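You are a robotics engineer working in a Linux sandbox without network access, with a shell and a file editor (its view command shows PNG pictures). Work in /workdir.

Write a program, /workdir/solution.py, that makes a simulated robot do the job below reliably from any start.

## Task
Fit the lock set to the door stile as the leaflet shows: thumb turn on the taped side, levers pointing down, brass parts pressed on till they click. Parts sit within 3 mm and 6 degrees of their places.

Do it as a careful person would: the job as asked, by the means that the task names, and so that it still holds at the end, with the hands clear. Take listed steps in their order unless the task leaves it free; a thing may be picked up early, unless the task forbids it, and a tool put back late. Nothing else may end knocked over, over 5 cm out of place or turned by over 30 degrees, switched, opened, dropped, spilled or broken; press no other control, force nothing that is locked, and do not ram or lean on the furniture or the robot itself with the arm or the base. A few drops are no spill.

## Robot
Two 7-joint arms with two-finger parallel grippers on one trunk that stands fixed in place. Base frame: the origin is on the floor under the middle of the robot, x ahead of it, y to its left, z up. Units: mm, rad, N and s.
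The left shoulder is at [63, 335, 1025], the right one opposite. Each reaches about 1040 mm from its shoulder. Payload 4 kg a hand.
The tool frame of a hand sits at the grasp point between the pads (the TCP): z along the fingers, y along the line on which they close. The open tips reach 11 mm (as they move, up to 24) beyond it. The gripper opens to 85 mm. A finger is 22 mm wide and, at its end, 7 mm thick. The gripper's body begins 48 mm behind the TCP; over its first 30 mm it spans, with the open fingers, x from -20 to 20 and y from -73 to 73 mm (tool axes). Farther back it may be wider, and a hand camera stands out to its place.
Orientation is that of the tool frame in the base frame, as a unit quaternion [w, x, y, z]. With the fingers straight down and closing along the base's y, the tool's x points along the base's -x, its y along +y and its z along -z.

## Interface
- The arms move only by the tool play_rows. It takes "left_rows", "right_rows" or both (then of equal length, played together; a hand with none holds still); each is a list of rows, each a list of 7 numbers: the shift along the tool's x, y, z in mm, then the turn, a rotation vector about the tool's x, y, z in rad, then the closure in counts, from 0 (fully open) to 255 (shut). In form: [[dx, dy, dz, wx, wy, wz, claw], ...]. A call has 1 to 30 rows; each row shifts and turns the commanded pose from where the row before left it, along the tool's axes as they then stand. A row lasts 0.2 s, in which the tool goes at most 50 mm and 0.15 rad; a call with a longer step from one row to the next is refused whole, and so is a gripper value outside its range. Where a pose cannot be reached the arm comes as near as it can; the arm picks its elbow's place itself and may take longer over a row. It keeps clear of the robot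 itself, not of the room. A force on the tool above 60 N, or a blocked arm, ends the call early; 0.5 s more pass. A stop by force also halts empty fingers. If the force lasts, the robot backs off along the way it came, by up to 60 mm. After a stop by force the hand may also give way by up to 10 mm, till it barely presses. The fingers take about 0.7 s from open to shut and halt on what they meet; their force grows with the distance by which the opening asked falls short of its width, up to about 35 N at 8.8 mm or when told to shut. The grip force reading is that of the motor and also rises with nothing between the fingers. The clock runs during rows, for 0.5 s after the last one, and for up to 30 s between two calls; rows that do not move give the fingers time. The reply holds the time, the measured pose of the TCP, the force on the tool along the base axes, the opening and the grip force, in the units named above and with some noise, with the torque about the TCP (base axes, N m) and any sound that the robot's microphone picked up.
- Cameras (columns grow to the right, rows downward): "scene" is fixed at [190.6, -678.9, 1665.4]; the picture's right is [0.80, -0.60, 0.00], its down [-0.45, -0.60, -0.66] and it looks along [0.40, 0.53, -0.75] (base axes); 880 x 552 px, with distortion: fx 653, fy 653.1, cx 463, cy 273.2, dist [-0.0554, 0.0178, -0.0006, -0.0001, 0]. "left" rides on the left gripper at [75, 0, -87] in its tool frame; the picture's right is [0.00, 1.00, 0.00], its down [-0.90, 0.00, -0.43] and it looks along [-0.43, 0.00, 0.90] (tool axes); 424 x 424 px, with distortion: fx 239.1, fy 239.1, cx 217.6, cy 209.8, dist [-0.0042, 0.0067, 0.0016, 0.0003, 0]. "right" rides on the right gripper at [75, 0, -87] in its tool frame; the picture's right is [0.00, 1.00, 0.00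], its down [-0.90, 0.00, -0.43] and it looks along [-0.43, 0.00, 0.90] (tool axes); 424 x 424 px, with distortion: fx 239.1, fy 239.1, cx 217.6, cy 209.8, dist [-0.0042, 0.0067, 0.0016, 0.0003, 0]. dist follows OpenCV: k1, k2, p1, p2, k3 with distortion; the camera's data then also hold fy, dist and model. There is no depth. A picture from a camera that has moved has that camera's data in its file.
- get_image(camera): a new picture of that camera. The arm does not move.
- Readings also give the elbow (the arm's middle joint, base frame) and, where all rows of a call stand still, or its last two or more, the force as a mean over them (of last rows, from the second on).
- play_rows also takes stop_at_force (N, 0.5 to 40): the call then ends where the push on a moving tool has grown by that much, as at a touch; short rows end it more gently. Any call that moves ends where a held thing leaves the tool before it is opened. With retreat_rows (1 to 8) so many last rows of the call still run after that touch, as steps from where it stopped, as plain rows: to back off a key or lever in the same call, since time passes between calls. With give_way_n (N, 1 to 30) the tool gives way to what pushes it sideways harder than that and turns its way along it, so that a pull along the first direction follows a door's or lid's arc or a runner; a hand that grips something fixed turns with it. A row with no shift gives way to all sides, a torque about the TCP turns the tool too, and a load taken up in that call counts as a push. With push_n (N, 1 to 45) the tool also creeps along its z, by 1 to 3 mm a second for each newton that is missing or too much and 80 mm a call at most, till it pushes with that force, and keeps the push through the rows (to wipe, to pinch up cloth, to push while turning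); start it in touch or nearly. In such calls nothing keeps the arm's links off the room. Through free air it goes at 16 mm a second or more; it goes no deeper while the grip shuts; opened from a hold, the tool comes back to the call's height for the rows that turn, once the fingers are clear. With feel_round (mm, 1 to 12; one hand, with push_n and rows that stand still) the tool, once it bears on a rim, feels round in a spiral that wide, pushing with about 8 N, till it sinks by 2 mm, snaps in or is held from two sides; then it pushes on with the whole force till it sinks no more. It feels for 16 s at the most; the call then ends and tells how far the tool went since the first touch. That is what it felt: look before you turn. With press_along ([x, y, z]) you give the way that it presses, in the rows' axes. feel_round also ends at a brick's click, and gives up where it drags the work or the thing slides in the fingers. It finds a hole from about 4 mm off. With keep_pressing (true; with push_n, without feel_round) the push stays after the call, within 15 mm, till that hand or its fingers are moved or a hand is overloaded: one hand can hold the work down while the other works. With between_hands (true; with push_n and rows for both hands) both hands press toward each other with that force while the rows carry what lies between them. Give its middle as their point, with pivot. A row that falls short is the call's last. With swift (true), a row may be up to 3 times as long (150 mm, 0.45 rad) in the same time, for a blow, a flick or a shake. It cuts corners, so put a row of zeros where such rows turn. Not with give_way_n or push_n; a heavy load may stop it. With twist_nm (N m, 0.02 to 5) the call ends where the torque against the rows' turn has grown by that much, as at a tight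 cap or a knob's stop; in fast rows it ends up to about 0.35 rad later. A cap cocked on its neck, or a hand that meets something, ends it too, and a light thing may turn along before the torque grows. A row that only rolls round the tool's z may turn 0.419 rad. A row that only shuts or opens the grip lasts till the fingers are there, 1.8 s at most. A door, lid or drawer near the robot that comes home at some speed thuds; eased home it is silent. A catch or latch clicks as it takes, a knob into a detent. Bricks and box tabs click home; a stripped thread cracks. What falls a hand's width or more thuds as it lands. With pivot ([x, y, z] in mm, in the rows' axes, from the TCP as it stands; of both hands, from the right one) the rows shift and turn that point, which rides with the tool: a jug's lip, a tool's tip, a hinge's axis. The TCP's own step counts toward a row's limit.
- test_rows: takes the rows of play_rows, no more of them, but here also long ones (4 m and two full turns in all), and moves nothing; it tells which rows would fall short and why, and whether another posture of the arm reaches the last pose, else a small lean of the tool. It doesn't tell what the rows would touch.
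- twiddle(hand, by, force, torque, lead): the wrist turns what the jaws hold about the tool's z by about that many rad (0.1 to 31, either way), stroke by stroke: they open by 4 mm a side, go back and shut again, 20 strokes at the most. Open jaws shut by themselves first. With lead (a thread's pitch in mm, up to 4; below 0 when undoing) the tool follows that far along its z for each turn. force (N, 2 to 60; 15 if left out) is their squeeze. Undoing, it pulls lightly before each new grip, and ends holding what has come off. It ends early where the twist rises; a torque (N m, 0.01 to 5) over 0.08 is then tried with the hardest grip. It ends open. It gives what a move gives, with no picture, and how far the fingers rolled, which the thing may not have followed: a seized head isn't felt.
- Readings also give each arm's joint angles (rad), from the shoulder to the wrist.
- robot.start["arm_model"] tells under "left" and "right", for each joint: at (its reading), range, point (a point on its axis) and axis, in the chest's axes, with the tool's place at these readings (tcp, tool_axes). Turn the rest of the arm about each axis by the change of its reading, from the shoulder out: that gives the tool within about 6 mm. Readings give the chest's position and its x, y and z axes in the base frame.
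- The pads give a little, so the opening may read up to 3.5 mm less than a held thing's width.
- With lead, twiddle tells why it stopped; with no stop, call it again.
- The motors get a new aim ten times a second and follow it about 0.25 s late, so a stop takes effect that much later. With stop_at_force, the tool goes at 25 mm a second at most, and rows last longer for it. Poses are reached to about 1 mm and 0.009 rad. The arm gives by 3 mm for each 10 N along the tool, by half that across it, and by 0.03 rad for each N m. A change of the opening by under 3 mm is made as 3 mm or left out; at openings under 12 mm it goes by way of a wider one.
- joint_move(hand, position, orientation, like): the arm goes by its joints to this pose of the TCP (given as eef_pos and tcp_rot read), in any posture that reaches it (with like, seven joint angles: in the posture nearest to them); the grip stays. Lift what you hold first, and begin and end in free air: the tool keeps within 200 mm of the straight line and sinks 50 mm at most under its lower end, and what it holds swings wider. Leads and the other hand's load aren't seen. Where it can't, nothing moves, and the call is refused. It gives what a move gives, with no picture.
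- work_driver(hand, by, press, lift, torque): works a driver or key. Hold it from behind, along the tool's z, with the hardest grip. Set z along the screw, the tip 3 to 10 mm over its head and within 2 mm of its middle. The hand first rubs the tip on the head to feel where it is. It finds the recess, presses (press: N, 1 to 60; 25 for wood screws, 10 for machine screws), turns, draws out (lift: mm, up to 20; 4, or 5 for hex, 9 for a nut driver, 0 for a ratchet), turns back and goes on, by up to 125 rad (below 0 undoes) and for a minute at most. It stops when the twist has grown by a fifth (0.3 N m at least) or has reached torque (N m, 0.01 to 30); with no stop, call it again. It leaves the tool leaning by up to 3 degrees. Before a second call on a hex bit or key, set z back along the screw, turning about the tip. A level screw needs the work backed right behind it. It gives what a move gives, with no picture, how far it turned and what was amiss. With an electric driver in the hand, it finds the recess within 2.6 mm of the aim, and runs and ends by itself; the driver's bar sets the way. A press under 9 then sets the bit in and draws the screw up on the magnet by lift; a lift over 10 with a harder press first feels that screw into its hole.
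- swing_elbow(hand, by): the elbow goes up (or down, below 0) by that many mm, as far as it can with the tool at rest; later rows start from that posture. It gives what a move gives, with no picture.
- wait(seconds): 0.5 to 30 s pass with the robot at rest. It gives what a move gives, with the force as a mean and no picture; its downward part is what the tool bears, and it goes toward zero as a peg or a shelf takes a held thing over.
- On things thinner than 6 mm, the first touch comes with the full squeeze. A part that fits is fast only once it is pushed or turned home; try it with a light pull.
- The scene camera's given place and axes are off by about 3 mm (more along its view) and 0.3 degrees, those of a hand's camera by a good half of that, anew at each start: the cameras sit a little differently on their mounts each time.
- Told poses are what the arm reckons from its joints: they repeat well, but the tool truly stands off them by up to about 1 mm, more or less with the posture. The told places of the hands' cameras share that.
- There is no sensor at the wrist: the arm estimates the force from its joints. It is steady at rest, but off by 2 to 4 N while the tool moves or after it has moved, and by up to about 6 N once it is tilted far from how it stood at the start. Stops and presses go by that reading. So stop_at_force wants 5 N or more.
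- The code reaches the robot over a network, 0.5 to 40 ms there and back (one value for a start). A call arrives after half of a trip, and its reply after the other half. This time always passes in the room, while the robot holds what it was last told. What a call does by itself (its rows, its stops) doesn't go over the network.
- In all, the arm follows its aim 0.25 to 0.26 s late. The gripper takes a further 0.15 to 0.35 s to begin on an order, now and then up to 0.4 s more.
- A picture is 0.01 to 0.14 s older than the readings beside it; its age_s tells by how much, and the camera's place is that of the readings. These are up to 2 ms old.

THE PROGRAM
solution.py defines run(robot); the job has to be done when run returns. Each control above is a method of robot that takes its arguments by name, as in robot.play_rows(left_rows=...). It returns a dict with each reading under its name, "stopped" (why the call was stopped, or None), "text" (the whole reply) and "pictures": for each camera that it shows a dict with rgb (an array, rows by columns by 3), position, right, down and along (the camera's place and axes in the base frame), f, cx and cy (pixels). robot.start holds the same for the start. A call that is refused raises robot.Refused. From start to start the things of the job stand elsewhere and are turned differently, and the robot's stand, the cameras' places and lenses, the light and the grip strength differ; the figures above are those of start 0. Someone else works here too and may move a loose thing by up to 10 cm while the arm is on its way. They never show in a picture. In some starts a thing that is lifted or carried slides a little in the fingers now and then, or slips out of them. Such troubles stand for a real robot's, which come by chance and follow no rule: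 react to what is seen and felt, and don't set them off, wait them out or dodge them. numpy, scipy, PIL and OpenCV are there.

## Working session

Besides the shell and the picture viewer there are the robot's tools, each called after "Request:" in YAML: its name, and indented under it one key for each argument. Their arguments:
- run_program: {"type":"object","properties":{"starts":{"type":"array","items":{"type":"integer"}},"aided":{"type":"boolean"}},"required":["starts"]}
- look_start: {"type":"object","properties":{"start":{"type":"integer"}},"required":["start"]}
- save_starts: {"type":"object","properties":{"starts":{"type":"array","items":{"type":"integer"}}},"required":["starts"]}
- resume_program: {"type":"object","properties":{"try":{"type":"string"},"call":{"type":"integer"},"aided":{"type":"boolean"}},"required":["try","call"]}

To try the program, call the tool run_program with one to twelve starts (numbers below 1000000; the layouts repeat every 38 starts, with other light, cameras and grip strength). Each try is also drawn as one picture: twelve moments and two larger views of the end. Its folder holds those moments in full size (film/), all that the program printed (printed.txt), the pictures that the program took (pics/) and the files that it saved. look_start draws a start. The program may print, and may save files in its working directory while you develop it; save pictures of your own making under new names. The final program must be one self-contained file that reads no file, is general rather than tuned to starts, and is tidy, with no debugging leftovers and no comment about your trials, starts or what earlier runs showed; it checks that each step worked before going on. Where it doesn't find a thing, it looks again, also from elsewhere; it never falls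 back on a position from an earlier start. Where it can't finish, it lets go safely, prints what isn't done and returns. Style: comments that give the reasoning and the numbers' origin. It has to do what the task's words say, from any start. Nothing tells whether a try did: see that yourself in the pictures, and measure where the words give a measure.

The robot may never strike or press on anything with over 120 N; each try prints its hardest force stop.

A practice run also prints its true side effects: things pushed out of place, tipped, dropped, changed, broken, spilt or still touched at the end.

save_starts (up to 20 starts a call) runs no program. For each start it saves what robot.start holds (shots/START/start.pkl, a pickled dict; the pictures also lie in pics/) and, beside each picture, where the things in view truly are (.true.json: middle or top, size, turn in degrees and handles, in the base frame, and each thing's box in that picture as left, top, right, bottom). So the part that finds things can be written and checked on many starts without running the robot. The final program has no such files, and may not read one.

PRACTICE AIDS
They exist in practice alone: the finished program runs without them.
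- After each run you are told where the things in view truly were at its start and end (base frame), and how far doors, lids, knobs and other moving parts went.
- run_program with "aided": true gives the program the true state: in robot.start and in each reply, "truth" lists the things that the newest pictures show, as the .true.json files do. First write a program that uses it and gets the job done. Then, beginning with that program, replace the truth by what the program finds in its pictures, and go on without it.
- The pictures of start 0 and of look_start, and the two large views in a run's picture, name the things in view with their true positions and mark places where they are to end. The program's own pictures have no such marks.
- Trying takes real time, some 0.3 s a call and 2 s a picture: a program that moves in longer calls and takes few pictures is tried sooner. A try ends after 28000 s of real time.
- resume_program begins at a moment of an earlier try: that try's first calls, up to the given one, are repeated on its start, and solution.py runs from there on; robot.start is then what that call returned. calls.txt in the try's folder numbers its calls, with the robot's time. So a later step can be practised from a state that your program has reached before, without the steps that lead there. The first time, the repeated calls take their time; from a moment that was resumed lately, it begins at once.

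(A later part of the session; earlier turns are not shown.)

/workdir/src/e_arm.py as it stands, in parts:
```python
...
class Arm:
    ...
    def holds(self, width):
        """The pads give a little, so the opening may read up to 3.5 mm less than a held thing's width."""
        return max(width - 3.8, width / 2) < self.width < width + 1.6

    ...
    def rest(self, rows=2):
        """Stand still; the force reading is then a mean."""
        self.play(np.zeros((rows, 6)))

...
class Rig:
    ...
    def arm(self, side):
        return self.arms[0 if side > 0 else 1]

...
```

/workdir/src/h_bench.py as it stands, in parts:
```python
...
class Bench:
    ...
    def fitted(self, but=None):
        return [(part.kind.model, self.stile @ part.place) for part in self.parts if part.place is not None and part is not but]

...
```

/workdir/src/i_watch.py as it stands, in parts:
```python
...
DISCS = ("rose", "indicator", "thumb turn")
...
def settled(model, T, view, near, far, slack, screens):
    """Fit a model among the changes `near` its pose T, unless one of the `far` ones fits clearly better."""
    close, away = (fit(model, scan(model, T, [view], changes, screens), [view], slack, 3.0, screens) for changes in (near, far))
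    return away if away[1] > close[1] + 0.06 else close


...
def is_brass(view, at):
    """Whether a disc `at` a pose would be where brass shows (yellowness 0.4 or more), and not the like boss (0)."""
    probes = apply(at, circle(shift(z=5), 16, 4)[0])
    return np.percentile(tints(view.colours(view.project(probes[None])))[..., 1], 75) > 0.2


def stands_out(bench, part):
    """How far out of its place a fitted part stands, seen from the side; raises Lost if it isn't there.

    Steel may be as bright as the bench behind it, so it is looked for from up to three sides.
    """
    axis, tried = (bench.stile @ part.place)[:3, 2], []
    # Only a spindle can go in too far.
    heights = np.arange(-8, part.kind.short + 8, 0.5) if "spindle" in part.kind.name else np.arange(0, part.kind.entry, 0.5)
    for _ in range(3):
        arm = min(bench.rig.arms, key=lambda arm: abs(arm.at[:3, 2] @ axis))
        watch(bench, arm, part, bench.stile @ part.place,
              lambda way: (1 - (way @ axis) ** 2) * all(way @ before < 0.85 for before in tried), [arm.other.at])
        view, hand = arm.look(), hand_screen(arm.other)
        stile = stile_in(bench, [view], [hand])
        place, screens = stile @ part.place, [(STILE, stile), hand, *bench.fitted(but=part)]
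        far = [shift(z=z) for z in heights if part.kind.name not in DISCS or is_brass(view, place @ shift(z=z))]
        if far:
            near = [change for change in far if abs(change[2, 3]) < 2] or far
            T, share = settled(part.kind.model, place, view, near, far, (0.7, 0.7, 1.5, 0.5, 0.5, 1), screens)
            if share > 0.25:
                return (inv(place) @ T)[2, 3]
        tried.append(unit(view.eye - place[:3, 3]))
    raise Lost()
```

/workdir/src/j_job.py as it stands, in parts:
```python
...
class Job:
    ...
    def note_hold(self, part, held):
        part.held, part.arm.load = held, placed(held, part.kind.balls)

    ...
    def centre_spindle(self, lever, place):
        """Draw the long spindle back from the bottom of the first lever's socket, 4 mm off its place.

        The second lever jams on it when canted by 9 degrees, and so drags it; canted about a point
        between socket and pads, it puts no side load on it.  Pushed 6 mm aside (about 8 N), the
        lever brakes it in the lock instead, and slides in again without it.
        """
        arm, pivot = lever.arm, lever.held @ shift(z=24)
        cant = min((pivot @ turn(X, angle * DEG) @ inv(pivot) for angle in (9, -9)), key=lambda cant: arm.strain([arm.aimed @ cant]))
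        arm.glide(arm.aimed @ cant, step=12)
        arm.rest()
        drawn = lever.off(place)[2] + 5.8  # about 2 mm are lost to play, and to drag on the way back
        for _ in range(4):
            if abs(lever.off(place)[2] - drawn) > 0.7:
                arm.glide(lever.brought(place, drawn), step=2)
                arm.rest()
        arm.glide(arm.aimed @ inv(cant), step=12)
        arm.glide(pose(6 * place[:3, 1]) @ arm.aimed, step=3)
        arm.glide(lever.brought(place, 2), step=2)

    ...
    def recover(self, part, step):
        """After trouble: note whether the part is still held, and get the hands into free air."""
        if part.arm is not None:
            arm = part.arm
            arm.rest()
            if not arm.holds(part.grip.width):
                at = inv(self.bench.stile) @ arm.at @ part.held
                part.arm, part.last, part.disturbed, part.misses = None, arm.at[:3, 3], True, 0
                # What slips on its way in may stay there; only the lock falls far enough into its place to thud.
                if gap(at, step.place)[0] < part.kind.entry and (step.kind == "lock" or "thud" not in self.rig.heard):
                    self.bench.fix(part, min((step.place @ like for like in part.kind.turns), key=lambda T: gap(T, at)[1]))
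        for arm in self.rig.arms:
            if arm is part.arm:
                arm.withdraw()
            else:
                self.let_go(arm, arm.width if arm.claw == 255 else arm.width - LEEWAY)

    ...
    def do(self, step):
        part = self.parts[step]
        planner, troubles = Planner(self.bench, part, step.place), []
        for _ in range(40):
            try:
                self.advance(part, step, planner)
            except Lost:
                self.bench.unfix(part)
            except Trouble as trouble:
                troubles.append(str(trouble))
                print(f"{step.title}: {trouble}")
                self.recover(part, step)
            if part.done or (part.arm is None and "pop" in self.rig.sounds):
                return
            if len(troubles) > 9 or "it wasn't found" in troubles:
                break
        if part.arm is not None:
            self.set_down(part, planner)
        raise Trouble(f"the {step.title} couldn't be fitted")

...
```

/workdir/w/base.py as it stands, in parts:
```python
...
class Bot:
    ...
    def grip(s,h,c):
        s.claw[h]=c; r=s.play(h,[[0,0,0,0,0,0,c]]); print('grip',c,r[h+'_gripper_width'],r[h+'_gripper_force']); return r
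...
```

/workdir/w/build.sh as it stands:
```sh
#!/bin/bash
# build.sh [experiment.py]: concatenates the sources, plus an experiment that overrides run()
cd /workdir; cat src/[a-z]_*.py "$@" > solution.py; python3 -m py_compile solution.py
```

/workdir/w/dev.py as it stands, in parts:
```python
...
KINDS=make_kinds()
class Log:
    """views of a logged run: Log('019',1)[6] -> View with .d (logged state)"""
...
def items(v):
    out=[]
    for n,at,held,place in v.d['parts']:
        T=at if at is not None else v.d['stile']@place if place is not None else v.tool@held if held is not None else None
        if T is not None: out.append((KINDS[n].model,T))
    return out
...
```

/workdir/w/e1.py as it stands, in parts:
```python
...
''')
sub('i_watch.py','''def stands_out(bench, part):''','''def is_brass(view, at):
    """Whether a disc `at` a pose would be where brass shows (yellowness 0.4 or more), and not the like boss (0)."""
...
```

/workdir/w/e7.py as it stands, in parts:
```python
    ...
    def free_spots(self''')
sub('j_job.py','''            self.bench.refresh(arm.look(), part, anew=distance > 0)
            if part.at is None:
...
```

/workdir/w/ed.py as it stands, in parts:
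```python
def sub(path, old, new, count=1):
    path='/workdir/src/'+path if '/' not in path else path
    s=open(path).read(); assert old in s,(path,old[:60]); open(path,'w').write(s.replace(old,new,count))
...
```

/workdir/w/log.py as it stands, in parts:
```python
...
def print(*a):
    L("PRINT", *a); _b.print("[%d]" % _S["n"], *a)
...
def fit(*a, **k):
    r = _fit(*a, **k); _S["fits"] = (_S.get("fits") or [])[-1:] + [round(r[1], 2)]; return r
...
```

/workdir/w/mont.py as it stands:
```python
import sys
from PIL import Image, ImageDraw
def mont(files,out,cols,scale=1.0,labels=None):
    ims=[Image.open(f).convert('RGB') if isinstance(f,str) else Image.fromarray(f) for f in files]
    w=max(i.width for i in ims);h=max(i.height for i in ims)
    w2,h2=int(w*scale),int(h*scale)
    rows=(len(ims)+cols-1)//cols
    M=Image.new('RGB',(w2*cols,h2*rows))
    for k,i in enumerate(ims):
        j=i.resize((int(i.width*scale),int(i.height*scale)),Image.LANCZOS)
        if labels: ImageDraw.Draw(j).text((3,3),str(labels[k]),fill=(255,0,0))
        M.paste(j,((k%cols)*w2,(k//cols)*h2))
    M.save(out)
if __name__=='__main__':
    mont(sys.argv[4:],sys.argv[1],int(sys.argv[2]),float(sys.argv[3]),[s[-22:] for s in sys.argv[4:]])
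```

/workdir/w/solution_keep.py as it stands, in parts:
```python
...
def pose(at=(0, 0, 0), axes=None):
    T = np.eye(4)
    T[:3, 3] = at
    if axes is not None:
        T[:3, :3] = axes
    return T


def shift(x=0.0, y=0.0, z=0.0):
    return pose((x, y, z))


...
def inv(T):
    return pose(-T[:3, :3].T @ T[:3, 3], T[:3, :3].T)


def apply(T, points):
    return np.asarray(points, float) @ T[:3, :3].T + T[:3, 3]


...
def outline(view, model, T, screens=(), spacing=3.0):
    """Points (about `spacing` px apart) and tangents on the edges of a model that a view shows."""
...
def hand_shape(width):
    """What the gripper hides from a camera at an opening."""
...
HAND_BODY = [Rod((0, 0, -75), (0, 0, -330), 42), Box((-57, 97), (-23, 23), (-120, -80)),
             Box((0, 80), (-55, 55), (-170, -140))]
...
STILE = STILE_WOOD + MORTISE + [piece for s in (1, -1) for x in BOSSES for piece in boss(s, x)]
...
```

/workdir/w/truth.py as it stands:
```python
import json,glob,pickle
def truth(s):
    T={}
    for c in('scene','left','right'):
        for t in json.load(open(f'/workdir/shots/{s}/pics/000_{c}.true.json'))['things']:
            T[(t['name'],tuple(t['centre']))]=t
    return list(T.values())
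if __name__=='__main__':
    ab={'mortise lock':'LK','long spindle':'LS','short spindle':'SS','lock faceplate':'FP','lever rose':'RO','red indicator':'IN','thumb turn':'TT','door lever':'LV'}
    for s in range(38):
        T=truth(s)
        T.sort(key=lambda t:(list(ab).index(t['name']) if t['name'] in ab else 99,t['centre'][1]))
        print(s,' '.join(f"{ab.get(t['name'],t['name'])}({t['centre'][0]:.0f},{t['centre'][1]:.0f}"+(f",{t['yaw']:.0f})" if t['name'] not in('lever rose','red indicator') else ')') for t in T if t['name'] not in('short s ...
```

```bash
cd /workdir/w && grep -l '"out"\|'"'out'" *.py; cat > fp.py <<'EOF'
from dev import *
import glob
res=[]
for f in sorted(glob.glob('/workdir/runs/05[0-9]_start*/cases.pkl')):
    run,st=f.split('/')[-2].split('_start')
    cs=[c for c in pickle.load(open(f,'rb')) if c['f']=='out' and c['kind']=='faceplate' and c['truth']]
    if not cs: continue
    lg=Log(run,st)
    for c in cs:
        for pic in ([c['pic']] if c['out']!='lost' else [c['pic']-2,c['pic']-1,c['pic']]):
            try: v=lg[pic]
            except Exception as e: continue
            o=[h for h in c['hands'] if h[0]!=v.d['arm']][0]; hand=(hand_shape(o[2])+HAND_BODY,o[1])
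            S=v.d['stile']; fitted=[(KINDS[n].model,S@p) for n,at,held,p in v.d['parts'] if p is not None]
            others=[(KINDS[n].model,S@p) for n,at,held,p in v.d['parts'] if p is not None and n!='faceplate']
            stile=fit(STILE,S,[v],(2,2,2,.1,.1,.5),reach=5,screens=fitted+[hand])[0]
            k=KINDS['faceplate']; out=[]
            for sink in (0,1.0,1.5):
                D=pose(-sink*Z)
                place=stile@c['place']; screens=[(STILE,D@stile),hand,*[(m,D@T) for m,T in others]]
                far=[shift(z=z) for z in np.arange(0,k.entry,.5)]; near=far[:4]
                T,share=settled(k.model,place,v,near,far,(0.7,0.7,1.5,0.5,0.5,1),screens)
                out.append('%4.1f %.2f n%3d'%((inv(place)@T)[2,3],share,len(outline(v,k.model,place,screens)[0])))
            print(run,st,pic,c['truth'][0][2],c['truth'][2],'|',' | '.join(out))
EOF
python fp.py
```

```text
br.py
log.py
solution_keep.py
050 524 38 919.0 0 |  0.1 0.73 n 27 |  0.0 0.83 n108 |  0.0 0.83 n108
050 526 39 921.0 5 |  1.4 0.64 n 14 |  0.2 0.79 n 92 |  0.2 0.74 n 99
050 526 41 921.0 5 |  1.1 0.65 n 14 |  0.1 0.79 n 93 |  0.1 0.75 n100
050 526 43 921.0 5 |  1.3 0.59 n 14 |  0.1 0.79 n 92 |  0.1 0.74 n 99
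050 526 45 921.0 5 |  1.2 0.62 n 14 |  0.1 0.80 n 92 |  0.1 0.75 n 99
050 534 38 919.0 0 |  0.7 0.80 n 15 |  0.2 0.89 n 96 |  0.2 0.89 n 96
050 536 38 919.0 0 |  0.7 0.89 n 12 |  0.1 0.91 n 92 |  0.1 0.85 n 98
050 537 41 921.0 5 |  0.9 0.65 n 32 |  0.3 0.73 n112 |  0.3 0.73 n112
050 537 43 921.0 5 |  0.8 0.65 n 32 |  0.2 0.73 n112 |  0.2 0.73 n112
050 537 45 921.0 5 |  0.9 0.65 n 32 |  0.3 0.72 n112 |  0.3 0.72 n112
050 537 47 921.0 5 |  0.9 0.64 n 32 |  0.3 0.71 n112 |  0.3 0.71 n112
050 538 38 919.0 0 |  0.0 0.56 n 33 | -0.7 0.66 n114 | -0.1 0.69 n122
050 539 39 919.0 0 |  0.9 0.86 n 12 |  0.3 0.82 n100 |  0.3 0.82 n100
050 540 38 919.0 0 | -0.3 0.66 n 29 | -1.3 0.66 n129 | -0.1 0.76 n129
050 541 41 919.0 0 |  0.5 0.72 n 14 |  0.1 0.79 n105 |  0.1 0.75 n120
050 542 42 919.0 0 | -0.7 0.63 n 32 | -1.2 0.66 n128 | -0.0 0.65 n128
050 543 41 919.0 0 |  0.5 0.75 n 14 |  0.2 0.86 n 95 |  0.2 0.86 n 95
050 544 38 919.0 0 |  0.7 0.48 n 32 |  0.1 0.73 n120 |  0.1 0.73 n120
051 526 0 921.0 5 | -0.1 0.03 n 15 |  1.5 0.08 n 94 |  1.5 0.08 n 94
051 526 3 919.0 0 |  2.9 0.56 n 14 |  0.2 0.75 n 92 |  0.2 0.74 n 99
052 537 0 921.0 5 |  0.1 0.09 n 32 |  1.3 0.10 n113 |  1.3 0.10 n113
052 537 3 921.0 5 |  0.9 0.67 n 31 |  0.3 0.73 n112 |  0.3 0.73 n112
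052 537 6 919.0 0 |  0.9 0.69 n 31 |  0.3 0.74 n112 |  0.3 0.74 n113
053 537 0 921.0 5 |  0.0 0.00 n 31 |  2.0 0.08 n112 |  2.0 0.08 n112
053 537 3 919.0 0 |  0.9 0.66 n 31 |  0.3 0.74 n112 |  0.3 0.73 n112
054 545 38 919.0 0 | -0.3 0.80 n 14 |  0.0 0.86 n102 | -0.2 0.80 n102
054 546 39 919.0 0 |  0.6 0.92 n 12 |  0.1 0.84 n 98 |  0.1 0.81 n104
054 547 38 919.0 0 | -0.4 0.71 n 32 |  0.0 0.79 n113 |  0.0 0.79 n113
054 548 38 919.0 0 |  0.1 0.67 n 30 |  0.1 0.77 n118 |  0.1 0.77 n118
054 549 38 919.0 0 |  0.6 0.68 n 17 |  0.1 0.82 n104 |  0.1 0.82 n104
054 550 38 919.0 0 |  0.6 0.91 n 12 |  0.1 0.94 n 93 |  0.1 0.94 n 93
054 551 47 919.0 0 |  0.9 0.71 n 23 |  0.1 0.85 n104 |  0.1 0.81 n110
054 552 41 921.0 5 |  2.6 0.65 n 12 |  0.2 0.86 n 93 |  0.2 0.86 n 93
054 552 44 919.0 0 |  0.6 0.94 n 12 |  0.1 0.95 n 93 |  0.1 0.95 n 93
054 553 39 919.0 0 |  0.2 0.78 n 22 |  0.1 0.84 n103 |  0.1 0.83 n105
054 554 38 919.0 0 |  0.6 0.79 n 15 |  0.1 0.88 n 97 |  0.1 0.83 n103
054 556 38 919.0 0 | -0.6 0.59 n 32 | -1.6 0.59 n128 |  0.0 0.69 n128
056 557 38 919.0 0 |  0.5 0.77 n 15 |  0.1 0.87 n 96 |  0.1 0.82 n105
056 558 40 919.0 0 | -0.2 0.62 n 22 |  0.4 0.73 n 83 |  0.4 0.73 n 83
056 559 38 919.0 0 |  0.9 0.44 n 17 | -0.1 0.60 n119 | -0.0 0.67 n119
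056 560 38 920.0 1 |  1.0 0.58 n 32 |  0.3 0.63 n112 |  0.3 0.63 n119
056 560 41 919.0 0 |  0.8 0.62 n 32 |  0.1 0.77 n112 |  0.1 0.74 n119
056 561 38 919.0 0 |  0.5 0.89 n 14 |  0.1 0.92 n 95 |  0.1 0.92 n 95
056 562 38 919.0 0 | -0.0 0.68 n 30 |  0.1 0.75 n120 |  0.1 0.75 n120
056 563 38 919.0 0 |  0.8 0.56 n 32 |  0.1 0.80 n114 |  0.1 0.80 n114
056 564 38 919.0 0 |  0.0 0.00 n 30 |  0.1 0.79 n111 |  0.1 0.79 n111
056 564 39 919.0 0 |  0.0 0.00 n 23 |  0.0 0.00 n105 | -0.1 0.76 n106
056 564 40 919.0 0 |  0.0 0.00 n 11 |  0.7 0.73 n 78 |  0.7 0.73 n 78
056 565 38 919.0 0 |  0.0 0.56 n 16 | -0.2 0.64 n118 | -0.0 0.67 n118
056 566 39 919.0 0 | -0.1 0.67 n 16 |  0.2 0.70 n119 | -0.1 0.70 n119
056 567 38 919.0 0 |  0.1 0.81 n 17 |  0.1 0.82 n104 |  0.1 0.75 n119
056 573 41 919.0 0 |  0.5 0.69 n 30 |  0.2 0.80 n111 |  0.2 0.80 n111
```

```bash
cd /workdir/w && cat > fp2.py <<'EOF'
from dev import *
import glob, collections
R=collections.defaultdict(list)
for f in sorted(glob.glob('/workdir/runs/05[046]_start*/cases.pkl')):
    run,st=f.split('/')[-2].split('_start')
    cs=[c for c in pickle.load(open(f,'rb')) if c['f']=='out' and c['kind']!='faceplate' and c['truth']]
    if not cs: continue
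    lg=Log(run,st)
    for c in cs:
            pic=c['pic']
            try: v=lg[pic]
            except Exception as e: continue
            o=[h for h in c['hands'] if h[0]!=v.d['arm']][0]; hand=(hand_shape(o[2])+HAND_BODY,o[1])
            S=v.d['stile']; fitted=[(KINDS[n].model,S@p) for n,at,held,p in v.d['parts'] if p is not None]
            others=[(KINDS[n].model,S@p) for n,at,held,p in v.d['parts'] if p is not None and not (n==c['kind'] and np.allclose(p,c['place']))]
            stile=fit(STILE,S,[v],(2,2,2,.1,.1,.5),reach=5,screens=fitted+[hand])[0]
            k=KINDS[c['kind']]; out=[]
            place=stile@c['place']
            for sink in (0,1.5):
                D=pose(-sink*place[:3,2])
                screens=[(STILE,D@stile),hand,*[(m,D@T) for m,T in others]]
                hs=np.arange(-8,k.short+8,.5) if 'spindle' in k.name else np.arange(0,k.entry,.5)
                far=[shift(z=z) for z in hs if k.name not in DISCS or is_brass(v,place@shift(z=z))]
                if not far: out+=[np.nan,0,0]; continue
                near=[ch for ch in far if abs(ch[2,3])<2] or far
                T,share=settled(k.model,place,v,near,far,(0.7,0.7,1.5,0.5,0.5,1),screens)
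                out+=[(inv(place)@T)[2,3],share,len(outline(v,k.model,T,screens)[0])]
            C={'lock':-30,'long spindle':0,'short spindle':0,'indicator':10.5,'thumb turn':18.2,'rose':5,'lever':29}[k.name]
            Sx=S.copy(); Sx[:2,3]=np.round(Sx[:2,3]/10)*10; Sx[:3,:3]=np.eye(3)
            tz=apply(inv(Sx@c['place']),np.array(c['truth'][0]))[2]-C
            R[k.name].append((run,st,pic,tz,*out))
for k,r in R.items():
    a=np.array([x[3:] for x in r],float); ok=np.abs(a[:,0])<6
    print(k,len(a),'sink0 err %.2f sd %.2f max %.1f minshare %.2f minN %d'%(np.nanmean((a[:,1]-a[:,0])[ok]),np.nanstd((a[:,1]-a[:,0])[ok]),np.nanmax(np.abs(a[:,1]-a[:,0])[ok]),a[ok,2].min(),a[ok,3].min()),
      '| sink1.5 err %.2f sd %.2f max %.1f minshare %.2f minN %d'%(np.nanmean((a[:,4]-a[:,0])[ok]),np.nanstd((a[:,4]-a[:,0])[ok]),np.nanmax(np.abs(a[:,4]-a[:,0])[ok]),a[ok,5].min(),a[ok,6].min()))
    for x in r:
        if abs(x[3])>=6 or abs(x[4]-x[3])>1.6 or abs(x[7]-x[3])>1.6 or x[5]<0.35 or x[8]<0.35: print('   ',x[:3],np.round(x[3:],2))
EOF
time python fp2.py
```

```text
lock 36 sink0 err 0.50 sd 1.22 max 2.9 minshare 0.51 minN 21 | sink1.5 err 0.58 sd 1.25 max 2.9 minshare 0.51 minN 21
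    ('050', '524', 11) [-0.56  1.37  0.58 35.    1.47  0.65 43.  ]
    ('050', '526', 12) [-1.03  1.5   0.59 22.    1.5   0.59 22.  ]
    ('050', '543', 11) [-1.04  1.    0.6  21.    1.    0.6  21.  ]
    ('050', '544', 11) [-1.52  1.35  0.64 35.    1.42  0.69 49.  ]
    ('054', '553', 12) [-0.56  1.13  0.6  35.    1.46  0.65 57.  ]
    ('054', '555', 11) [ 2.46  0.44  0.77 44.    0.55  0.75 49.  ]
    ('056', '558', 11) [ 1.62 -0.09  0.72 33.    0.2   0.78 49.  ]
    ('056', '563', 11) [-1.22  0.59  0.63 40.    0.51  0.64 46.  ]
    ('056', '564', 11) [-0.99  0.89  0.57 34.    0.79  0.57 39.  ]
    ('056', '566', 11) [ 2.27  0.41  0.82 39.    0.45  0.84 51.  ]
    ('056', '567', 11) [-0.6   1.08  0.6  46.    1.94  0.68 58.  ]
    ('056', '573', 11) [-1.6   0.08  0.76 80.   -0.01  0.81 96.  ]
long spindle 35 sink0 err 0.37 sd 0.40 max 1.5 minshare 0.52 minN 41 | sink1.5 err 0.44 sd 0.39 max 1.4 minshare 0.51 minN 41
short spindle 35 sink0 err -0.03 sd 0.58 max 1.3 minshare 0.25 minN 12 | sink1.5 err -0.23 sd 1.35 max 5.9 minshare 0.00 minN 12
    ('050', '526', 21) [ 0.    0.09  0.36 14.    0.1   0.3  16.  ]
    ('050', '537', 23) [ 1.    0.69  0.44 14.    0.94  0.33 14.  ]
    ('050', '538', 29) [-1.   -0.36  0.27 14.   -0.35  0.26 14.  ]
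    ('050', '539', 21) [ 1.    1.05  0.35 15.    1.05  0.3  14.  ]
    ('050', '541', 32) [ 0.   -0.43  0.32 14.   -0.43  0.31 14.  ]
    ('050', '543', 23) [ 1.   -0.27  0.29 14.   -0.27  0.29 15.  ]
    ('050', '544', 20) [ 1.    0.16  0.32 14.    0.15  0.27 14.  ]
    ('054', '547', 29) [ 0.   -0.11  0.4  14.   -0.11  0.32 14.  ]
    ('054', '549', 29) [ 1.    0.6   0.32 14.    1.45  0.27 14.  ]
    ('054', '551', 38) [ 0.    0.54  0.29 14.    0.81  0.31 14.  ]
    ('054', '552', 32) [ 0.    1.17  0.38 14.    1.13  0.34 14.  ]
    ('054', '554', 29) [-1.   -1.35  0.32 15.   -0.88  0.35 14.  ]
    ('054', '556', 29) [ 1.    1.7   0.25 15.    1.83  0.22 14.  ]
    ('056', '557', 29) [ 1.    0.12  0.28 14.    0.12  0.22 15.  ]
    ('056', '558', 20) [-1.   -0.6   0.28 13.   -5.43  0.35 15.  ]
    ('056', '559', 20) [ 0.    0.93  0.25 14.   -5.9   0.26 16.  ]
    ('056', '560', 29) [-1.   -0.65  0.86 12.   -0.5   0.   12.  ]
    ('056', '563', 29) [ 1.    0.66  0.39 13.    0.66  0.31 14.  ]
    ('056', '564', 20) [ 1.    0.44  0.29 13.    0.55  0.25 14.  ]
    ('056', '565', 29) [ 1.    0.08  0.35 14.    1.73  0.4  14.  ]
indicator 34 sink0 err -0.41 sd 0.27 max 1.0 minshare 0.54 minN 51 | sink1.5 err -0.46 sd 0.20 max 0.9 minshare 0.51 minN 68
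thumb turn 34 sink0 err 0.03 sd 0.49 max 0.9 minshare 0.59 minN 71 | sink1.5 err -0.12 sd 0.50 max 0.8 minshare 0.59 minN 85
rose 105 sink0 err -0.06 sd 0.49 max 1.7 minshare 0.40 minN 27 | sink1.5 err -0.68 sd 0.51 max 2.2 minshare 0.39 minN 32
    ('050', '524', 78) [ 2.    1.25  0.62 52.    0.31  0.56 52.  ]
    ('050', '534', 69) [68. nan  0.  0. nan  0.  0.]
    ('050', '534', 71) [68. nan  0.  0. nan  0.  0.]
    ('050', '534', 73) [68. nan  0.  0. nan  0.  0.]
    ('050', '534', 75) [68. nan  0.  0. nan  0.  0.]
    ('050', '537', 75) [ 2.    1.48  0.4  54.   -0.15  0.47 53.  ]
    ('050', '544', 64) [ 2.    0.33  0.57 28.    0.26  0.56 54.  ]
    ('054', '545', 106) [ 2.    1.52  0.55 53.   -0.21  0.59 56.  ]
    ('056', '567', 64) [ 2.    0.44  0.64 34.    0.39  0.49 56.  ]
lever 64 sink0 err 0.15 sd 0.63 max 1.5 minshare 0.52 minN 26 | sink1.5 err 0.10 sd 0.49 max 1.4 minshare 0.52 minN 34
real	1m0.362s
user	0m59.473s
sys	0m0.236s
```

```bash
cd /workdir/w && cat > nv.py <<'EOF'
import glob,re,collections
C=collections.Counter()
for f in sorted(glob.glob('/workdir/runs/04[4-9]_start*/log.txt')+glob.glob('/workdir/runs/05[046]_start*/log.txt')):
    step=None;n=0
    for l in open(f):
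        if '========' in l: step=l.split('======== ')[1].split(' cpu')[0]
        if l.rstrip().endswith('secure'): n=0
        if 'sight stile' in l: n+=1
        if 'stands_out' in l:
            C[step,n,'lost' in l]+=1
            if n>1: print(f.split('/')[-2],step,n,l.split('stands_out')[1].strip()[:90])
for k in sorted(C): print(k,C[k])
EOF
python nv.py
```

```text
050_start542 short spindle 2 pic33 0.6 [0.62, 0.62] ([609.0, -1.0, 863.0], 90.0, 0)
056_start558 faceplate 3 pic40 -0.2 [0.62, 0.62] ([620.0, -50.0, 919.0], -90.0, 0)
056_start564 faceplate 3 pic40 lost [0.0, 0.0] ([620.0, 50.0, 919.0], -90.0, 0)
056_start566 short spindle 2 pic21 -0.0 [0.64, 0.64] ([609.0, 0.0, 863.0], 90.0, 0)
('faceplate', 1, False) 41
('faceplate', 3, False) 1
('faceplate', 3, True) 1
('indicator', 1, False) 34
('left lever', 1, False) 31
('left rose', 1, False) 55
('lock', 1, False) 36
('long spindle', 1, False) 35
('right lever', 1, False) 33
('right rose', 1, False) 50
('short spindle', 1, False) 33
('short spindle', 2, False) 2
('thumb turn', 1, False) 34
```

```bash
cd /workdir; cat w/sp.py; python w/sp.py 050 054 | cut -c1-150; cat w/mkvar.py
```

```text
import glob,re,sys
for pat in sys.argv[1:]:
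  for f in sorted(glob.glob(f'/workdir/runs/{pat}*/log.txt')):
    L=open(f).read().split('\n'); Y=None; out=[]; title=''
    for i,l in enumerate(L):
        m=re.search(r'survey -> \[\s*\S+\s+(\S+)',l)
        if m: Y=round(float(m.group(1))/50)*50
        if '========' in l: title=l.split('========')[1].split('cpu')[0].strip()
        if 'centre_spindle' in l and '->' not in l:
            g=next(x for x in L[i::-1] if re.search(r' insert (left|right)',x)).split('insert')[1]
            out.append(title+g)
            for x in L[i:]:
                if 'secure' in x or 'PRINT' in x: break
                m=re.search(r"\('l', (\S+)\)",x); z=re.search(r'\[\s*\S+\s+\S+\s+(\S+?)\s*\]',x); F=re.search(r'F(\[[^\]]*\])',x)
                if F: out.append('%s z%s %s'%('%+d'%(float(m.group(1))-Y) if m else '?',z.group(1),re.sub(' +',' ',F.group(1))))
    e=re.search(r"'long spindle', \[\S+ (\S+),",L[-2] if len(L)>1 else '')
    print(f.split('/')[-2][:3],f.split('/')[-2][-3:],'END',e and float(e.group(1))-Y,'|',' | '.join(out[:4]))
050 524 END 1.0 | right lever right w19 #3 | +4 z2.6 [1.1 1.3 0.4] | +1 z5.5 [ 0.4 -7.6 4.1] | +1 z-0.4 [ 1. -3.3 20.5]
050 526 END 2.0 | right lever right w19 #3 | +4 z2.8 [ 0.8 -2.7 1. ] | +1 z5. [-0.2 -6.2 2.4] | +2 z-0.3 [ 2.5 -4. 19. ]
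050 534 END -1.0 | left lever left w19 #3 | -4 z3. [0. 1.3 0.2] | +0 z1.9 [-0.5 -7.1 3.2] | -1 z-0.3 [ 0.8 -2.6 -0.1]
050 536 END 3.0 | right lever right w19 #3 | +4 z2.9 [ 0.5 -0.6 0.9] | +2 z4.9 [ 0.5 -6.2 2.5] | +3 z0.4 [ 1.8 -2.1 18.9]
050 537 END 0.0 | left lever left w19 #3 | -4 z2.8 [1.4 0.7 0.4] | +1 z1.6 [ 2.4 -8.5 4.1] | +0 z0.6 [ 1.9 -4.5 2. ]
050 538 END 2.0 | right lever right w19 #3 | +4 z3. [-0.7 1. 0.8] | +1 z4.8 [-0.5 -5.1 3.6] | +1 z-0.2 [-0.3 -2.6 17.3]
050 539 END -1.0 | right lever right w19 #3 | +4 z2.7 [ 0.6 -0.1 -0.8] | -2 z4.7 [-0.7 -5.3 3.1] | -1 z-0.7 [-0.5 -5.7 17. ]
050 540 END 2.0 | right lever right w19 #3 | +4 z2.4 [ 2.1 -0.7 1.5] | +1 z3.6 [ 1.1 -3. 3.2] | +2 z0.1 [ 1.8 1.1 20.1]
050 541 END 0.0 | right lever right w19 #3 | +4 z2.9 [ 1.6 -2.4 -0.6] | -1 z6.1 [ 0.6 -8.1 2.9] | +0 z-0.5 [ 0.7 -8.5 19. ]
050 542 END 2.0 | right lever right w19 #3 | +4 z2.4 [ 0.5 0.2 -0.5] | +2 z4.1 [-1.1 -4.4 1.2] | +2 z-1.1 [ 2.5 0.5 20.9]
050 543 END 1.0 | right lever right w19 #3 | +4 z2.2 [-0.1 -2.4 2.9] | +1 z4.9 [-0.2 -6.3 6.8] | +1 z0.4 [ 2.2 -3.8 22.6]
050 544 END 1.0 | right lever right w19 #3 | +4 z2.1 [0.6 0.1 0.5] | +1 z4.4 [ 0.7 -5.4 2.6] | +1 z-0.8 [ 1.4 -1.5 17.8]
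054 545 END 1.0 | left lever left w19 #3 | -4 z2.3 [ 0.2 -1. 2. ] | +1 z1.1 [ 0.9 -5.8 3.8] | +1 z0.8 [ 0.4 -1.6 3.5]
054 546 END 0.0 | right lever right w19 #3 | +4 z2.8 [ 1.3 1.2 -0.1] | +0 z5. [ 1.8 -4.7 4.1] | +0 z0.3 [ 2.3 -1.6 19.3]
054 547 END -3.0 | left lever left w19 #3 | -4 z3.6 [ 0.5 1.4 -0.2] | -1 z3.1 [ 2.4 -7.1 2.8] | -3 z-0.3 [ 1.3 -5.1 1.5]
054 548 END -4.0 | 
054 549 END -3.0 | left lever left w19 #1 | -4 z3.8 [-0.1 -1.3 0.1] | -1 z2. [-0.6 -8.2 1.6] | -3 z-0.1 [ 0.3 -3.4 -0. ]
054 550 END 1.0 | right lever right w19 #3 | +4 z3.5 [-0.5 0.1 1.7] | +1 z5.5 [ 0.8 -7.8 2.7] | +1 z-0.1 [ 2.4 -5. 19.8]
054 551 END -4.0 | 
054 552 END 1.0 | right lever right w19 #3 | +4 z3.4 [ 1.5 0.4 -0.4] | +0 z5.1 [ 0.1 -6.2 1.9] | +1 z0. [ 1.3 -4.8 18.6]
054 553 END -2.0 | left lever left w19 #3 | -4 z3.3 [ 0.5 -0.2 0.6] | -1 z1.9 [-0.3 -5.9 1.6] | -2 z-0.5 [-0.1 -4.6 1. ]
054 554 END 1.0 | right lever right w19 #3 | +4 z3.7 [ 1.4 0.3 -1. ] | +1 z4.9 [ 1.9 -5.4 2.4] | +1 z0.7 [ 0.9 -1.6 18.5]
054 555 END -297.0 | 
054 556 END 1.0 | right lever right w19 #3 | +4 z3.5 [-0.8 -0.7 2. ] | +0 z4.6 [-0.3 -5.6 3.9] | +1 z-0.2 [ 1.7 -1.2 19.5]
# mkvar.py RUN START CALL STEPINDEX 'extra code' : var.py that rebuilds the job's state as of the last view before CALL
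import sys,pickle,numpy as np
run,st,call,idx=sys.argv[1],sys.argv[2],int(sys.argv[3]),int(sys.argv[4]); extra=sys.argv[5] if len(sys.argv)>5 else ''
V=pickle.load(open(f'/workdir/runs/{run}_start{st}/views.pkl','rb'))
after=[v for v in V if v['n']>call][0]
mounts={v['arm']:(np.linalg.inv(v['tool'])@v['frame']).tolist() for v in V}
S=pickle.load(open('/workdir/shots/0/start.pkl','rb'))
parts=[(n,None if a is None else a.tolist(),None if p is None else p.tolist()) for n,a,h,p in after['parts']]
open('var.py','w').write(f'''
def _run(robot):
    robot.start.setdefault("arm_model", {S["arm_model"]!r})
    job = Job(robot); b = job.bench; b.stile = np.array({after["stile"].tolist()})
    for arm in job.rig.arms:
        arm.mount = np.array({mounts}[arm.name]); arm.told_mount = inv(arm.at) @ View(job.rig.picture(arm.name)).frame
        arm.claw = 254 if arm.width < 1 else int(round(255 * (1 - arm.width / OPEN)))
    b.room.put("fixed", STILE + BRACKETS + WALLS, b.stile)
    b.room.put("bench", [Box((-2000, 2000), (-2000, 2000), (0, BENCH_Z))], np.eye(4))
    b.room.top = apply(b.stile, (BENCH.low + BENCH.high) / 2)[:2], (BENCH.high - BENCH.low)[:2] / 2
    for part, (n, at, place) in zip(b.parts, {parts}):
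        if place is not None: b.fix(part, np.array(place))
        elif at is not None: lie = min(part.kind.lies + part.kind.falls, key=lambda l: np.linalg.norm((np.array(at) @ inv(l.T))[2] - (0, 0, 100 * 0.01, BENCH_Z))); b.lay(part, lie, np.array(at) @ inv(lie.T))
    job.share_out()
    for step in STEPS[:{idx}]: job.parts[step].done = True
    step = STEPS[{idx}]; part = job.parts[step]
    {extra}
    job.do(step); print(part.done, part.clicked); job.finish()
''')
```

```bash
cd /workdir/w && cat ed.py && python - <<'EOF'
from ed import *
sub('i_watch', '''        place, screens = stile @ part.place, [(STILE, stile), hand, *bench.fitted(but=part)]
''', '''        # The margin round what hides would swallow the edges of the faceplate, which lies flush.
        sunk = shift(z=-1.5 if part.kind.name == "faceplate" else 0)
        place, screens = stile @ part.place, [hand] + [(model, sunk @ T) for model, T in [(STILE, stile), *bench.fitted(but=part)]]
''')
sub('j_job', '''            arm = part.arm
            arm.rest()
            if not arm.holds(part.grip.width):
''', '''            arm = part.arm
            arm.load = np.zeros((0, 4))
            for _ in range(2):  # the robot may cut the first rest short, to report the same slip again
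                arm.rest()
            if arm.holds(part.grip.width):
                self.note_hold(part, part.held)
            else:
''')
sub('j_job', '''                print(f"{step.title}: {trouble}")
                self.recover(part, step)
''', '''                print(f"{step.title}: {trouble}")
                try:
                    self.recover(part, step)
                except Trouble:  # the part may slip out on the way back, too
                    self.recover(part, step)
''')
sub('j_job', '''+ 5.8  # about 2 mm are lost to play, and to drag on the way back''', '''+ 5.5  # about 1.5 mm are lost to play, and to drag on the way back''')
EOF
python mkvar.py 056 563 609 9 'job.parts[STEPS[8]].done = False' && ./build.sh w/log.py w/var.py; grep -n "" ../runs/056_start563/calls.txt | sed -n 606,640p | cut -c1-120
```

```text
def sub(path, old, new, count=1):
    path='/workdir/src/'+path if '/' not in path else path
    s=open(path).read(); assert old in s,(path,old[:60]); open(path,'w').write(s.replace(old,new,count))
def between(path, a, b, new):
    path='/workdir/src/'+path if '/' not in path else path
    s=open(path).read(); i=s.index(a); j=s.index(b,i) if b else len(s); open(path,'w').write(s[:i]+new+s[j:])
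606:606 925.1 s play_rows
607:607 927.0 s play_rows
608:608 928.0 s play_rows
609:609 928.9 s play_rows
610:610 928.9 s get_image
611:611 933.3 s joint_move
612:612 936.0 s joint_move
613:613 937.1 s joint_move
614:614 938.0 s play_rows
615:615 938.0 s get_image
616:616 940.5 s play_rows
617:617 941.8 s play_rows
618:618 942.8 s play_rows
619:619 942.8 s get_image
620:620 944.5 s play_rows
621:621 947.4 s play_rows
622:622 948.1 s play_rows
623:623 949.0 s play_rows
624:624 949.9 s play_rows
625:625 950.9 s play_rows
626:626 951.8 s play_rows
627:627 952.7 s play_rows
628:628 953.6 s play_rows
629:629 954.5 s play_rows
630:630 955.5 s play_rows
631:631 956.6 s play_rows
632:632 957.5 s play_rows
633:633 959.1 s play_rows
634:634 961.0 s play_rows
635:635 963.3 s joint_move
636:636 966.3 s joint_move
637:637 969.4 s joint_move
638:638 973.2 s joint_move
639:639 973.5 s play_rows
640:640 976.1 s joint_moveTraceback (most recent call last):
  File "<stdin>", line 2, in <module>
  File "/workdir/w/ed.py", line 3, in sub
    s=open(path).read(); assert old in s,(path,old[:60]); open(path,'w').write(s.replace(old,new,count))
      ~~~~^^^^^^
FileNotFoundError: [Errno 2] No such file or directory: '/workdir/src/i_watch'
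```

```bash
cd /workdir/w && python - <<'EOF'
from ed import *
sub('i_watch.py', '''        place, screens = stile @ part.place, [(STILE, stile), hand, *bench.fitted(but=part)]
''', '''        # The margin round what hides would swallow the edges of the faceplate, which lies flush.
        sunk = shift(z=-1.5 if part.kind.name == "faceplate" else 0)
        place, screens = stile @ part.place, [hand] + [(model, sunk @ T) for model, T in [(STILE, stile), *bench.fitted(but=part)]]
''')
sub('j_job.py', '''            arm = part.arm
            arm.rest()
            if not arm.holds(part.grip.width):
''', '''            arm = part.arm
            arm.load = np.zeros((0, 4))
            for _ in range(2):  # the robot may cut the first rest short, to report the same slip again
                arm.rest()
            if arm.holds(part.grip.width):
                self.note_hold(part, part.held)
            else:
''')
sub('j_job.py', '''                print(f"{step.title}: {trouble}")
                self.recover(part, step)
''', '''                print(f"{step.title}: {trouble}")
                try:
                    self.recover(part, step)
                except Trouble:  # the part may slip out on the way back, too
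                    self.recover(part, step)
''')
sub('j_job.py', '''+ 5.8  # about 2 mm are lost to play, and to drag on the way back''', '''+ 5.5  # about 1.5 mm are lost to play, and to drag on the way back''')
EOF
python mkvar.py 056 563 610 9 '' && ./build.sh w/log.py w/var.py; cat ../src/i_plan.py
```

```text
# ---------------------------------------------------------------------------
# Choosing arms and grips.  Costs are about 0 for an easy pose and 1 for a strained one.
# ---------------------------------------------------------------------------

HOVER, NEAR = 120.0, 45.0  # how far back along the fingers the hand stops to look at a part
STAND_OFF = 55.0  # how far before its entry a part is first held, with the boss still in view
LEEWAY = 12.0  # how much wider than a part the fingers open
UPRIGHT = -np.cos(50 * DEG)  # a hand goes down to the bench at 50 degrees off upright at most
HAND_OVER, RELAY = 5.0, 15.0  # what it costs to pass a part on in the air, or by way of the bench


def approach(T, *distances):
    return [T @ shift(z=-distance) for distance in distances]


def camera_below(T):
    """A camera above the hand sees the stile's top and stays clear of the bench."""
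    return 0.3 * (1 - T[2, 0])


def works_on(arm, frame):
    """Each arm keeps to its own face of the stile; the top is open to both."""
    return arm.side * frame[1, 2] > -0.5


class Planner:
    """The ways to bring one part to one place."""

    def __init__(self, bench, part, place):
        self.bench, self.room, self.arms = bench, bench.room, bench.rig.arms
        self.part, self.kind, self.place = part, part.kind, place
        self.finals, self.meetings = {}, {}
        for arm, grip in itertools.product(self.arms, self.kind.grips):
            way = grip.final and self.way_in(arm, grip)
            if way:
                self.finals[arm, grip] = way[0] + grip.cost
        if not self.finals:
            raise Trouble("no hand can get at its place")

    def cost(self, arm, route, grip):
        tightness = self.room.tightness(route[::-1], (grip.width + LEEWAY, grip.width), self.part)
        return tightness + arm.effort(route) if np.isfinite(tightness) else np.inf

    def way_down(self, arm, T, grip):
        """The cost of going down to a pose on the bench."""
        return self.cost(arm, approach(T, HOVER, 80, NEAR, 20, 0), grip) if T[2, 2] < UPRIGHT else np.inf

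    def way_in(self, arm, grip):
        """Cost and pose (stile's frame) of the best among the part's like poses at its place."""
        options = []
        for goal in (self.place @ like for like in self.kind.turns):
            heights = self.kind.entry + STAND_OFF, self.kind.entry, self.kind.short
            route = [self.bench.stile @ goal @ shift(z=z) @ grip.T for z in heights]
            route[0] = shift(y=arm.side * self.kind.peek) @ route[0]
            if works_on(arm, goal):
                options.append((self.cost(arm, route, grip) + camera_below(route[0]), goal))
        return cheapest(options)

    def meeting_places(self):
        """Costs and points for a hand-over, low beside the stile; its far side is for parts that must cross anyway."""
        side = np.sign(self.part.last[1] - self.bench.stile[1, 3])
        for x, y, z in itertools.product((-130, -60, 10), (150, 220, -150, -220), (-40, 30, 140)):
            point = apply(self.bench.stile, (x, side * y, z))
            yield self.room.risk(point) + (y < 0) * (0.5 if side * self.place[1, 3] < 0 else 6), point

    def meeting(self, giver, hold):
        """Cost, the giver's pose, the part's like turn and the taker's grip for a hand-over."""
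        key = giver, hold, self.part.last[1] > self.bench.stile[1, 3]
        if key not in self.meetings:
            ways, places = [], list(self.meeting_places())
            for (taker, grip), like in itertools.product(sorted(self.finals, key=self.finals.get), self.kind.turns):
                T = inv(hold.T) @ like @ grip.T
                if taker is giver or len(ways) > 2500 or min(
                        between(placed(pose_, hand_balls(grip.width + LEEWAY)), hand_balls(width))
                        for pose_ in approach(T, 0, 25, 50) for width in (hold.width, hold.width + LEEWAY)) < 2:
                    continue
                # Each hand comes from its own side, and together they point down or ahead.
                both = aim((0, 0, 0), Z + T[:3, 2] + 1e-3 * X, Z - T[:3, 2])
                for pitch, yaw in itertools.product((0, 30, 60, -30), (0, 25, -25)):
                    lean = turn(Z, yaw * DEG) @ turn(Y, -pitch * DEG) @ aim((0, 0, 0), -Z, -giver.side * Y) @ inv(both)
                    ways += [(cost + self.finals[taker, grip] + 0.003 * (abs(pitch) + abs(yaw)), pose(point) @ lean, like, grip)
                             for cost, point in places]
            options = [(np.inf,)]
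            for cost, tool, like, grip in sorted(ways, key=lambda way: way[0]):
                if cost > min(option[0] for option in options) - 0.5:
                    break
                taking = tool @ inv(hold.T) @ like @ grip.T
                balls = [placed(T, OPEN_BALLS) for T in approach(tool, 0, 70) + approach(taking, 80, 0)]
                if self.room.gap(np.vstack([*balls, placed(tool @ inv(hold.T), self.kind.balls)]), skip=[self.part]) > 35:
                    cost += giver.effort(approach(tool, 0, 70))
                    if cost < min(option[0] for option in options):
                        options.append((cost + giver.other.effort(approach(taking, 80, 0)), tool, like, grip))
            self.meetings[key] = cheapest(options)
        return self.meetings[key]

    def pick(self, at):
        """Cost, arm, grip and tool pose with which to take the part up where it lies `at`."""
        def least(arm, grip):
            onward = self.finals.get((arm, grip), HAND_OVER + min(self.finals.values()))
            return grip.cost + self.part.failures.count((arm, grip)) + onward

        options = [(np.inf,)]
        for arm, grip in sorted(itertools.product(self.arms, self.kind.grips), key=lambda pair: least(*pair)):
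            if least(arm, grip) > min(option[0] for option in options) - 0.1:
                break
            way = cheapest((self.way_down(arm, T, grip), T) for T in (at @ like @ grip.reach for like in self.kind.turns))
            if way:
                cost = way[0] + least(arm, grip)
                if (arm, grip) not in self.finals:
                    cost += self.meeting(arm, grip)[0] if self.meeting(arm, grip) else RELAY - HAND_OVER
                options.append((cost, arm, grip, way[1]))
        return cheapest(options)

    def way_out(self, arm):
        """Poses by which a part that has just been gripped is lifted, and then one in free air.

        It goes straight up by 45 mm, as the lock stands 32 mm deep in its holder, but first aside
        where a fitted part overhangs it.  It goes on up, or back by the way the hand came.
        """
        def route(aside, end):
            return [shift(z=3) @ arm.aimed, shift(*aside, 3) @ arm.aimed, shift(*aside, 45) @ arm.aimed, shift(*aside) @ end]

        def crowding(route):
            """How much nearer to things it comes than it is now."""
            poses = [blend(a, b, share) for a, b in itertools.pairwise([arm.aimed] + route) for share in np.linspace(0, 1, 10)]
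            gaps = self.room.gap(np.array([placed(T, arm.carried()) for T in poses]), skip=["bench"])
            return np.maximum(min(gaps[0] - 2, 2) - gaps, 0).sum()

        def cost(route):
            tight = max(30 - self.room.gap(placed(route[-1], arm.carried())), 0) / 15
            return crowding(route) + min(arm.strain(route), 20) + gap(*route[:2])[0] / 30 + tight + self.room.risk(route[-1][:3, 3])

        asides = [np.zeros(2)]
        if crowding(route(asides[0], arm.haven)):
            asides += [far * roll[:2, 0] for far in (30, 60, 90) for roll in rolls(12)]
        return min((route(aside, end) for aside in asides for end in (arm.haven, shift(z=100) @ arm.aimed)), key=cost)

    def resting_places(self, arm, grip, side):
        """Lies, spots and tool poses in which the arm could put the part down, the easiest first."""
        for lie in self.kind.lies + self.kind.falls:
            hold = min((lie.T @ like @ grip.T for like in self.kind.turns), key=lambda T: T[2, 2])
            # Fingers that reach past the part meet the bench first, and it falls the last few mm.
            hold[2, 3] += max(4.5 - placed(hold, finger_balls(grip.width))[:, 2].min(), 0)
            for spots in self.bench.free_spots(self.part, lie, side) if hold[2, 2] < UPRIGHT and not lie.stand else ():
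                costs = [self.way_down(arm, spot @ hold, grip) for spot in spots]
                yield from [(lie, spots[i], spots[i] @ hold) for i in np.argsort(costs)[:3] if costs[i] < 2]

    def relay(self, arm, grip):
        """A resting place, if possible on this side of the stile and one from which the part can go straight on."""
        near = np.sign(arm.at[1, 3] - self.bench.stile[1, 3])
        places = [place for side in (near, -near) for place in itertools.islice(self.resting_places(arm, grip, side), 15)]
        if not places:
            raise Trouble("there is no room to put it down")
        return next((place for place in places if (self.pick(place[1] @ place[0].T) or [np.inf])[0] < RELAY), places[0])


def touch_pose(bench, part, frame, ways):
    """The arm and the one of some ways in which it best sets its finger tips on a part at `frame` (stile's frame)."""
    options = []
    for button in ways:
        route = [bench.stile @ frame @ shift(z=z) @ button.T for z in (80, 0)]
        # Tips that lie flat on the part are the surest, so leaning counts threefold.
        cost = (bench.room.tightness(route[1:], [button.width], part) + bench.room.tightness(route[:1], [OPEN], part)
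                + 3 * button.cost + camera_below(route[0]))
        options += [(cost + arm.effort(route) + 0.2 * gap(arm.at, route[0])[1] + 0.5 * (gap(arm.at, route[0])[0] > 200), arm, button)
                    for arm in bench.rig.arms if works_on(arm, frame) and np.isfinite(cost)]
    if not cheapest(options):
        raise Trouble(f"no hand can press on the {part.kind.name}")
    return cheapest(options)[1:]
```

Request:
resume_program:
  try: "056_start563"
  call: 610
  aided: true

```text
start 563: the program ran to its end; ended at 1693 s after 405 calls; force stops 0; side effects: none; picture: runs/057_start563/film.png
truly, at the start (base frame, mm): mortise lock middle [542.0, 406.0, 799.0], turned -82.0 degrees; long spindle middle [554.0, -298.0, 764.0], turned -70.0 degrees; short spindle middle [497.0, -319.0, 763.0], turned -70.0 degrees; lock faceplate middle [610.0, -277.0, 761.0], turned 20.0 degrees; lever rose middle [450.0, 260.0, 745.0], turned -31.0 degrees; lever rose middle [601.0, -51.0, 745.0], turned 16.0 degrees; red indicator middle [766.0, 315.0, 750.0], turned -90.0 degrees; thumb turn middle [401.0, 19.0, 758.0], turned -27.0 degrees; door lever middle [610.0, 220.0, 749.0], turned -148.0 degrees; door lever middle [533.0, -136.0, 749.0], turned 178.0 degrees
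truly, at the end (base frame, mm): mortise lock middle [570.0, 100.0, 887.0], turned -90.0 degrees; long spindle middle [531.0, 77.0, 862.0], turned 89.0 degrees; lock faceplate middle [570.0, 100.0, 919.0], turned -90.0 degrees; lever rose middle [531.0, 127.0, 863.0], turned 180.0 degrees; lever rose middle [531.0, 73.0, 863.0], turned 180.0 degrees; red indicator middle [609.0, 133.0, 863.0], turned 0.0 degrees; thumb turn middle [609.0, 59.0, 863.0], turned 1.0 degrees; door lever middle [541.0, 159.0, 796.0], turned -117.0 degrees; door lever middle [533.0, -136.0, 749.0], turned 178.0 degrees; lock holder middle [543.0, 424.0, 760.0], turned -94.0 degrees
[24] left lever: it slipped out of the fingers
[400] True False
time 1692.8 calls 403 cpu 57
```

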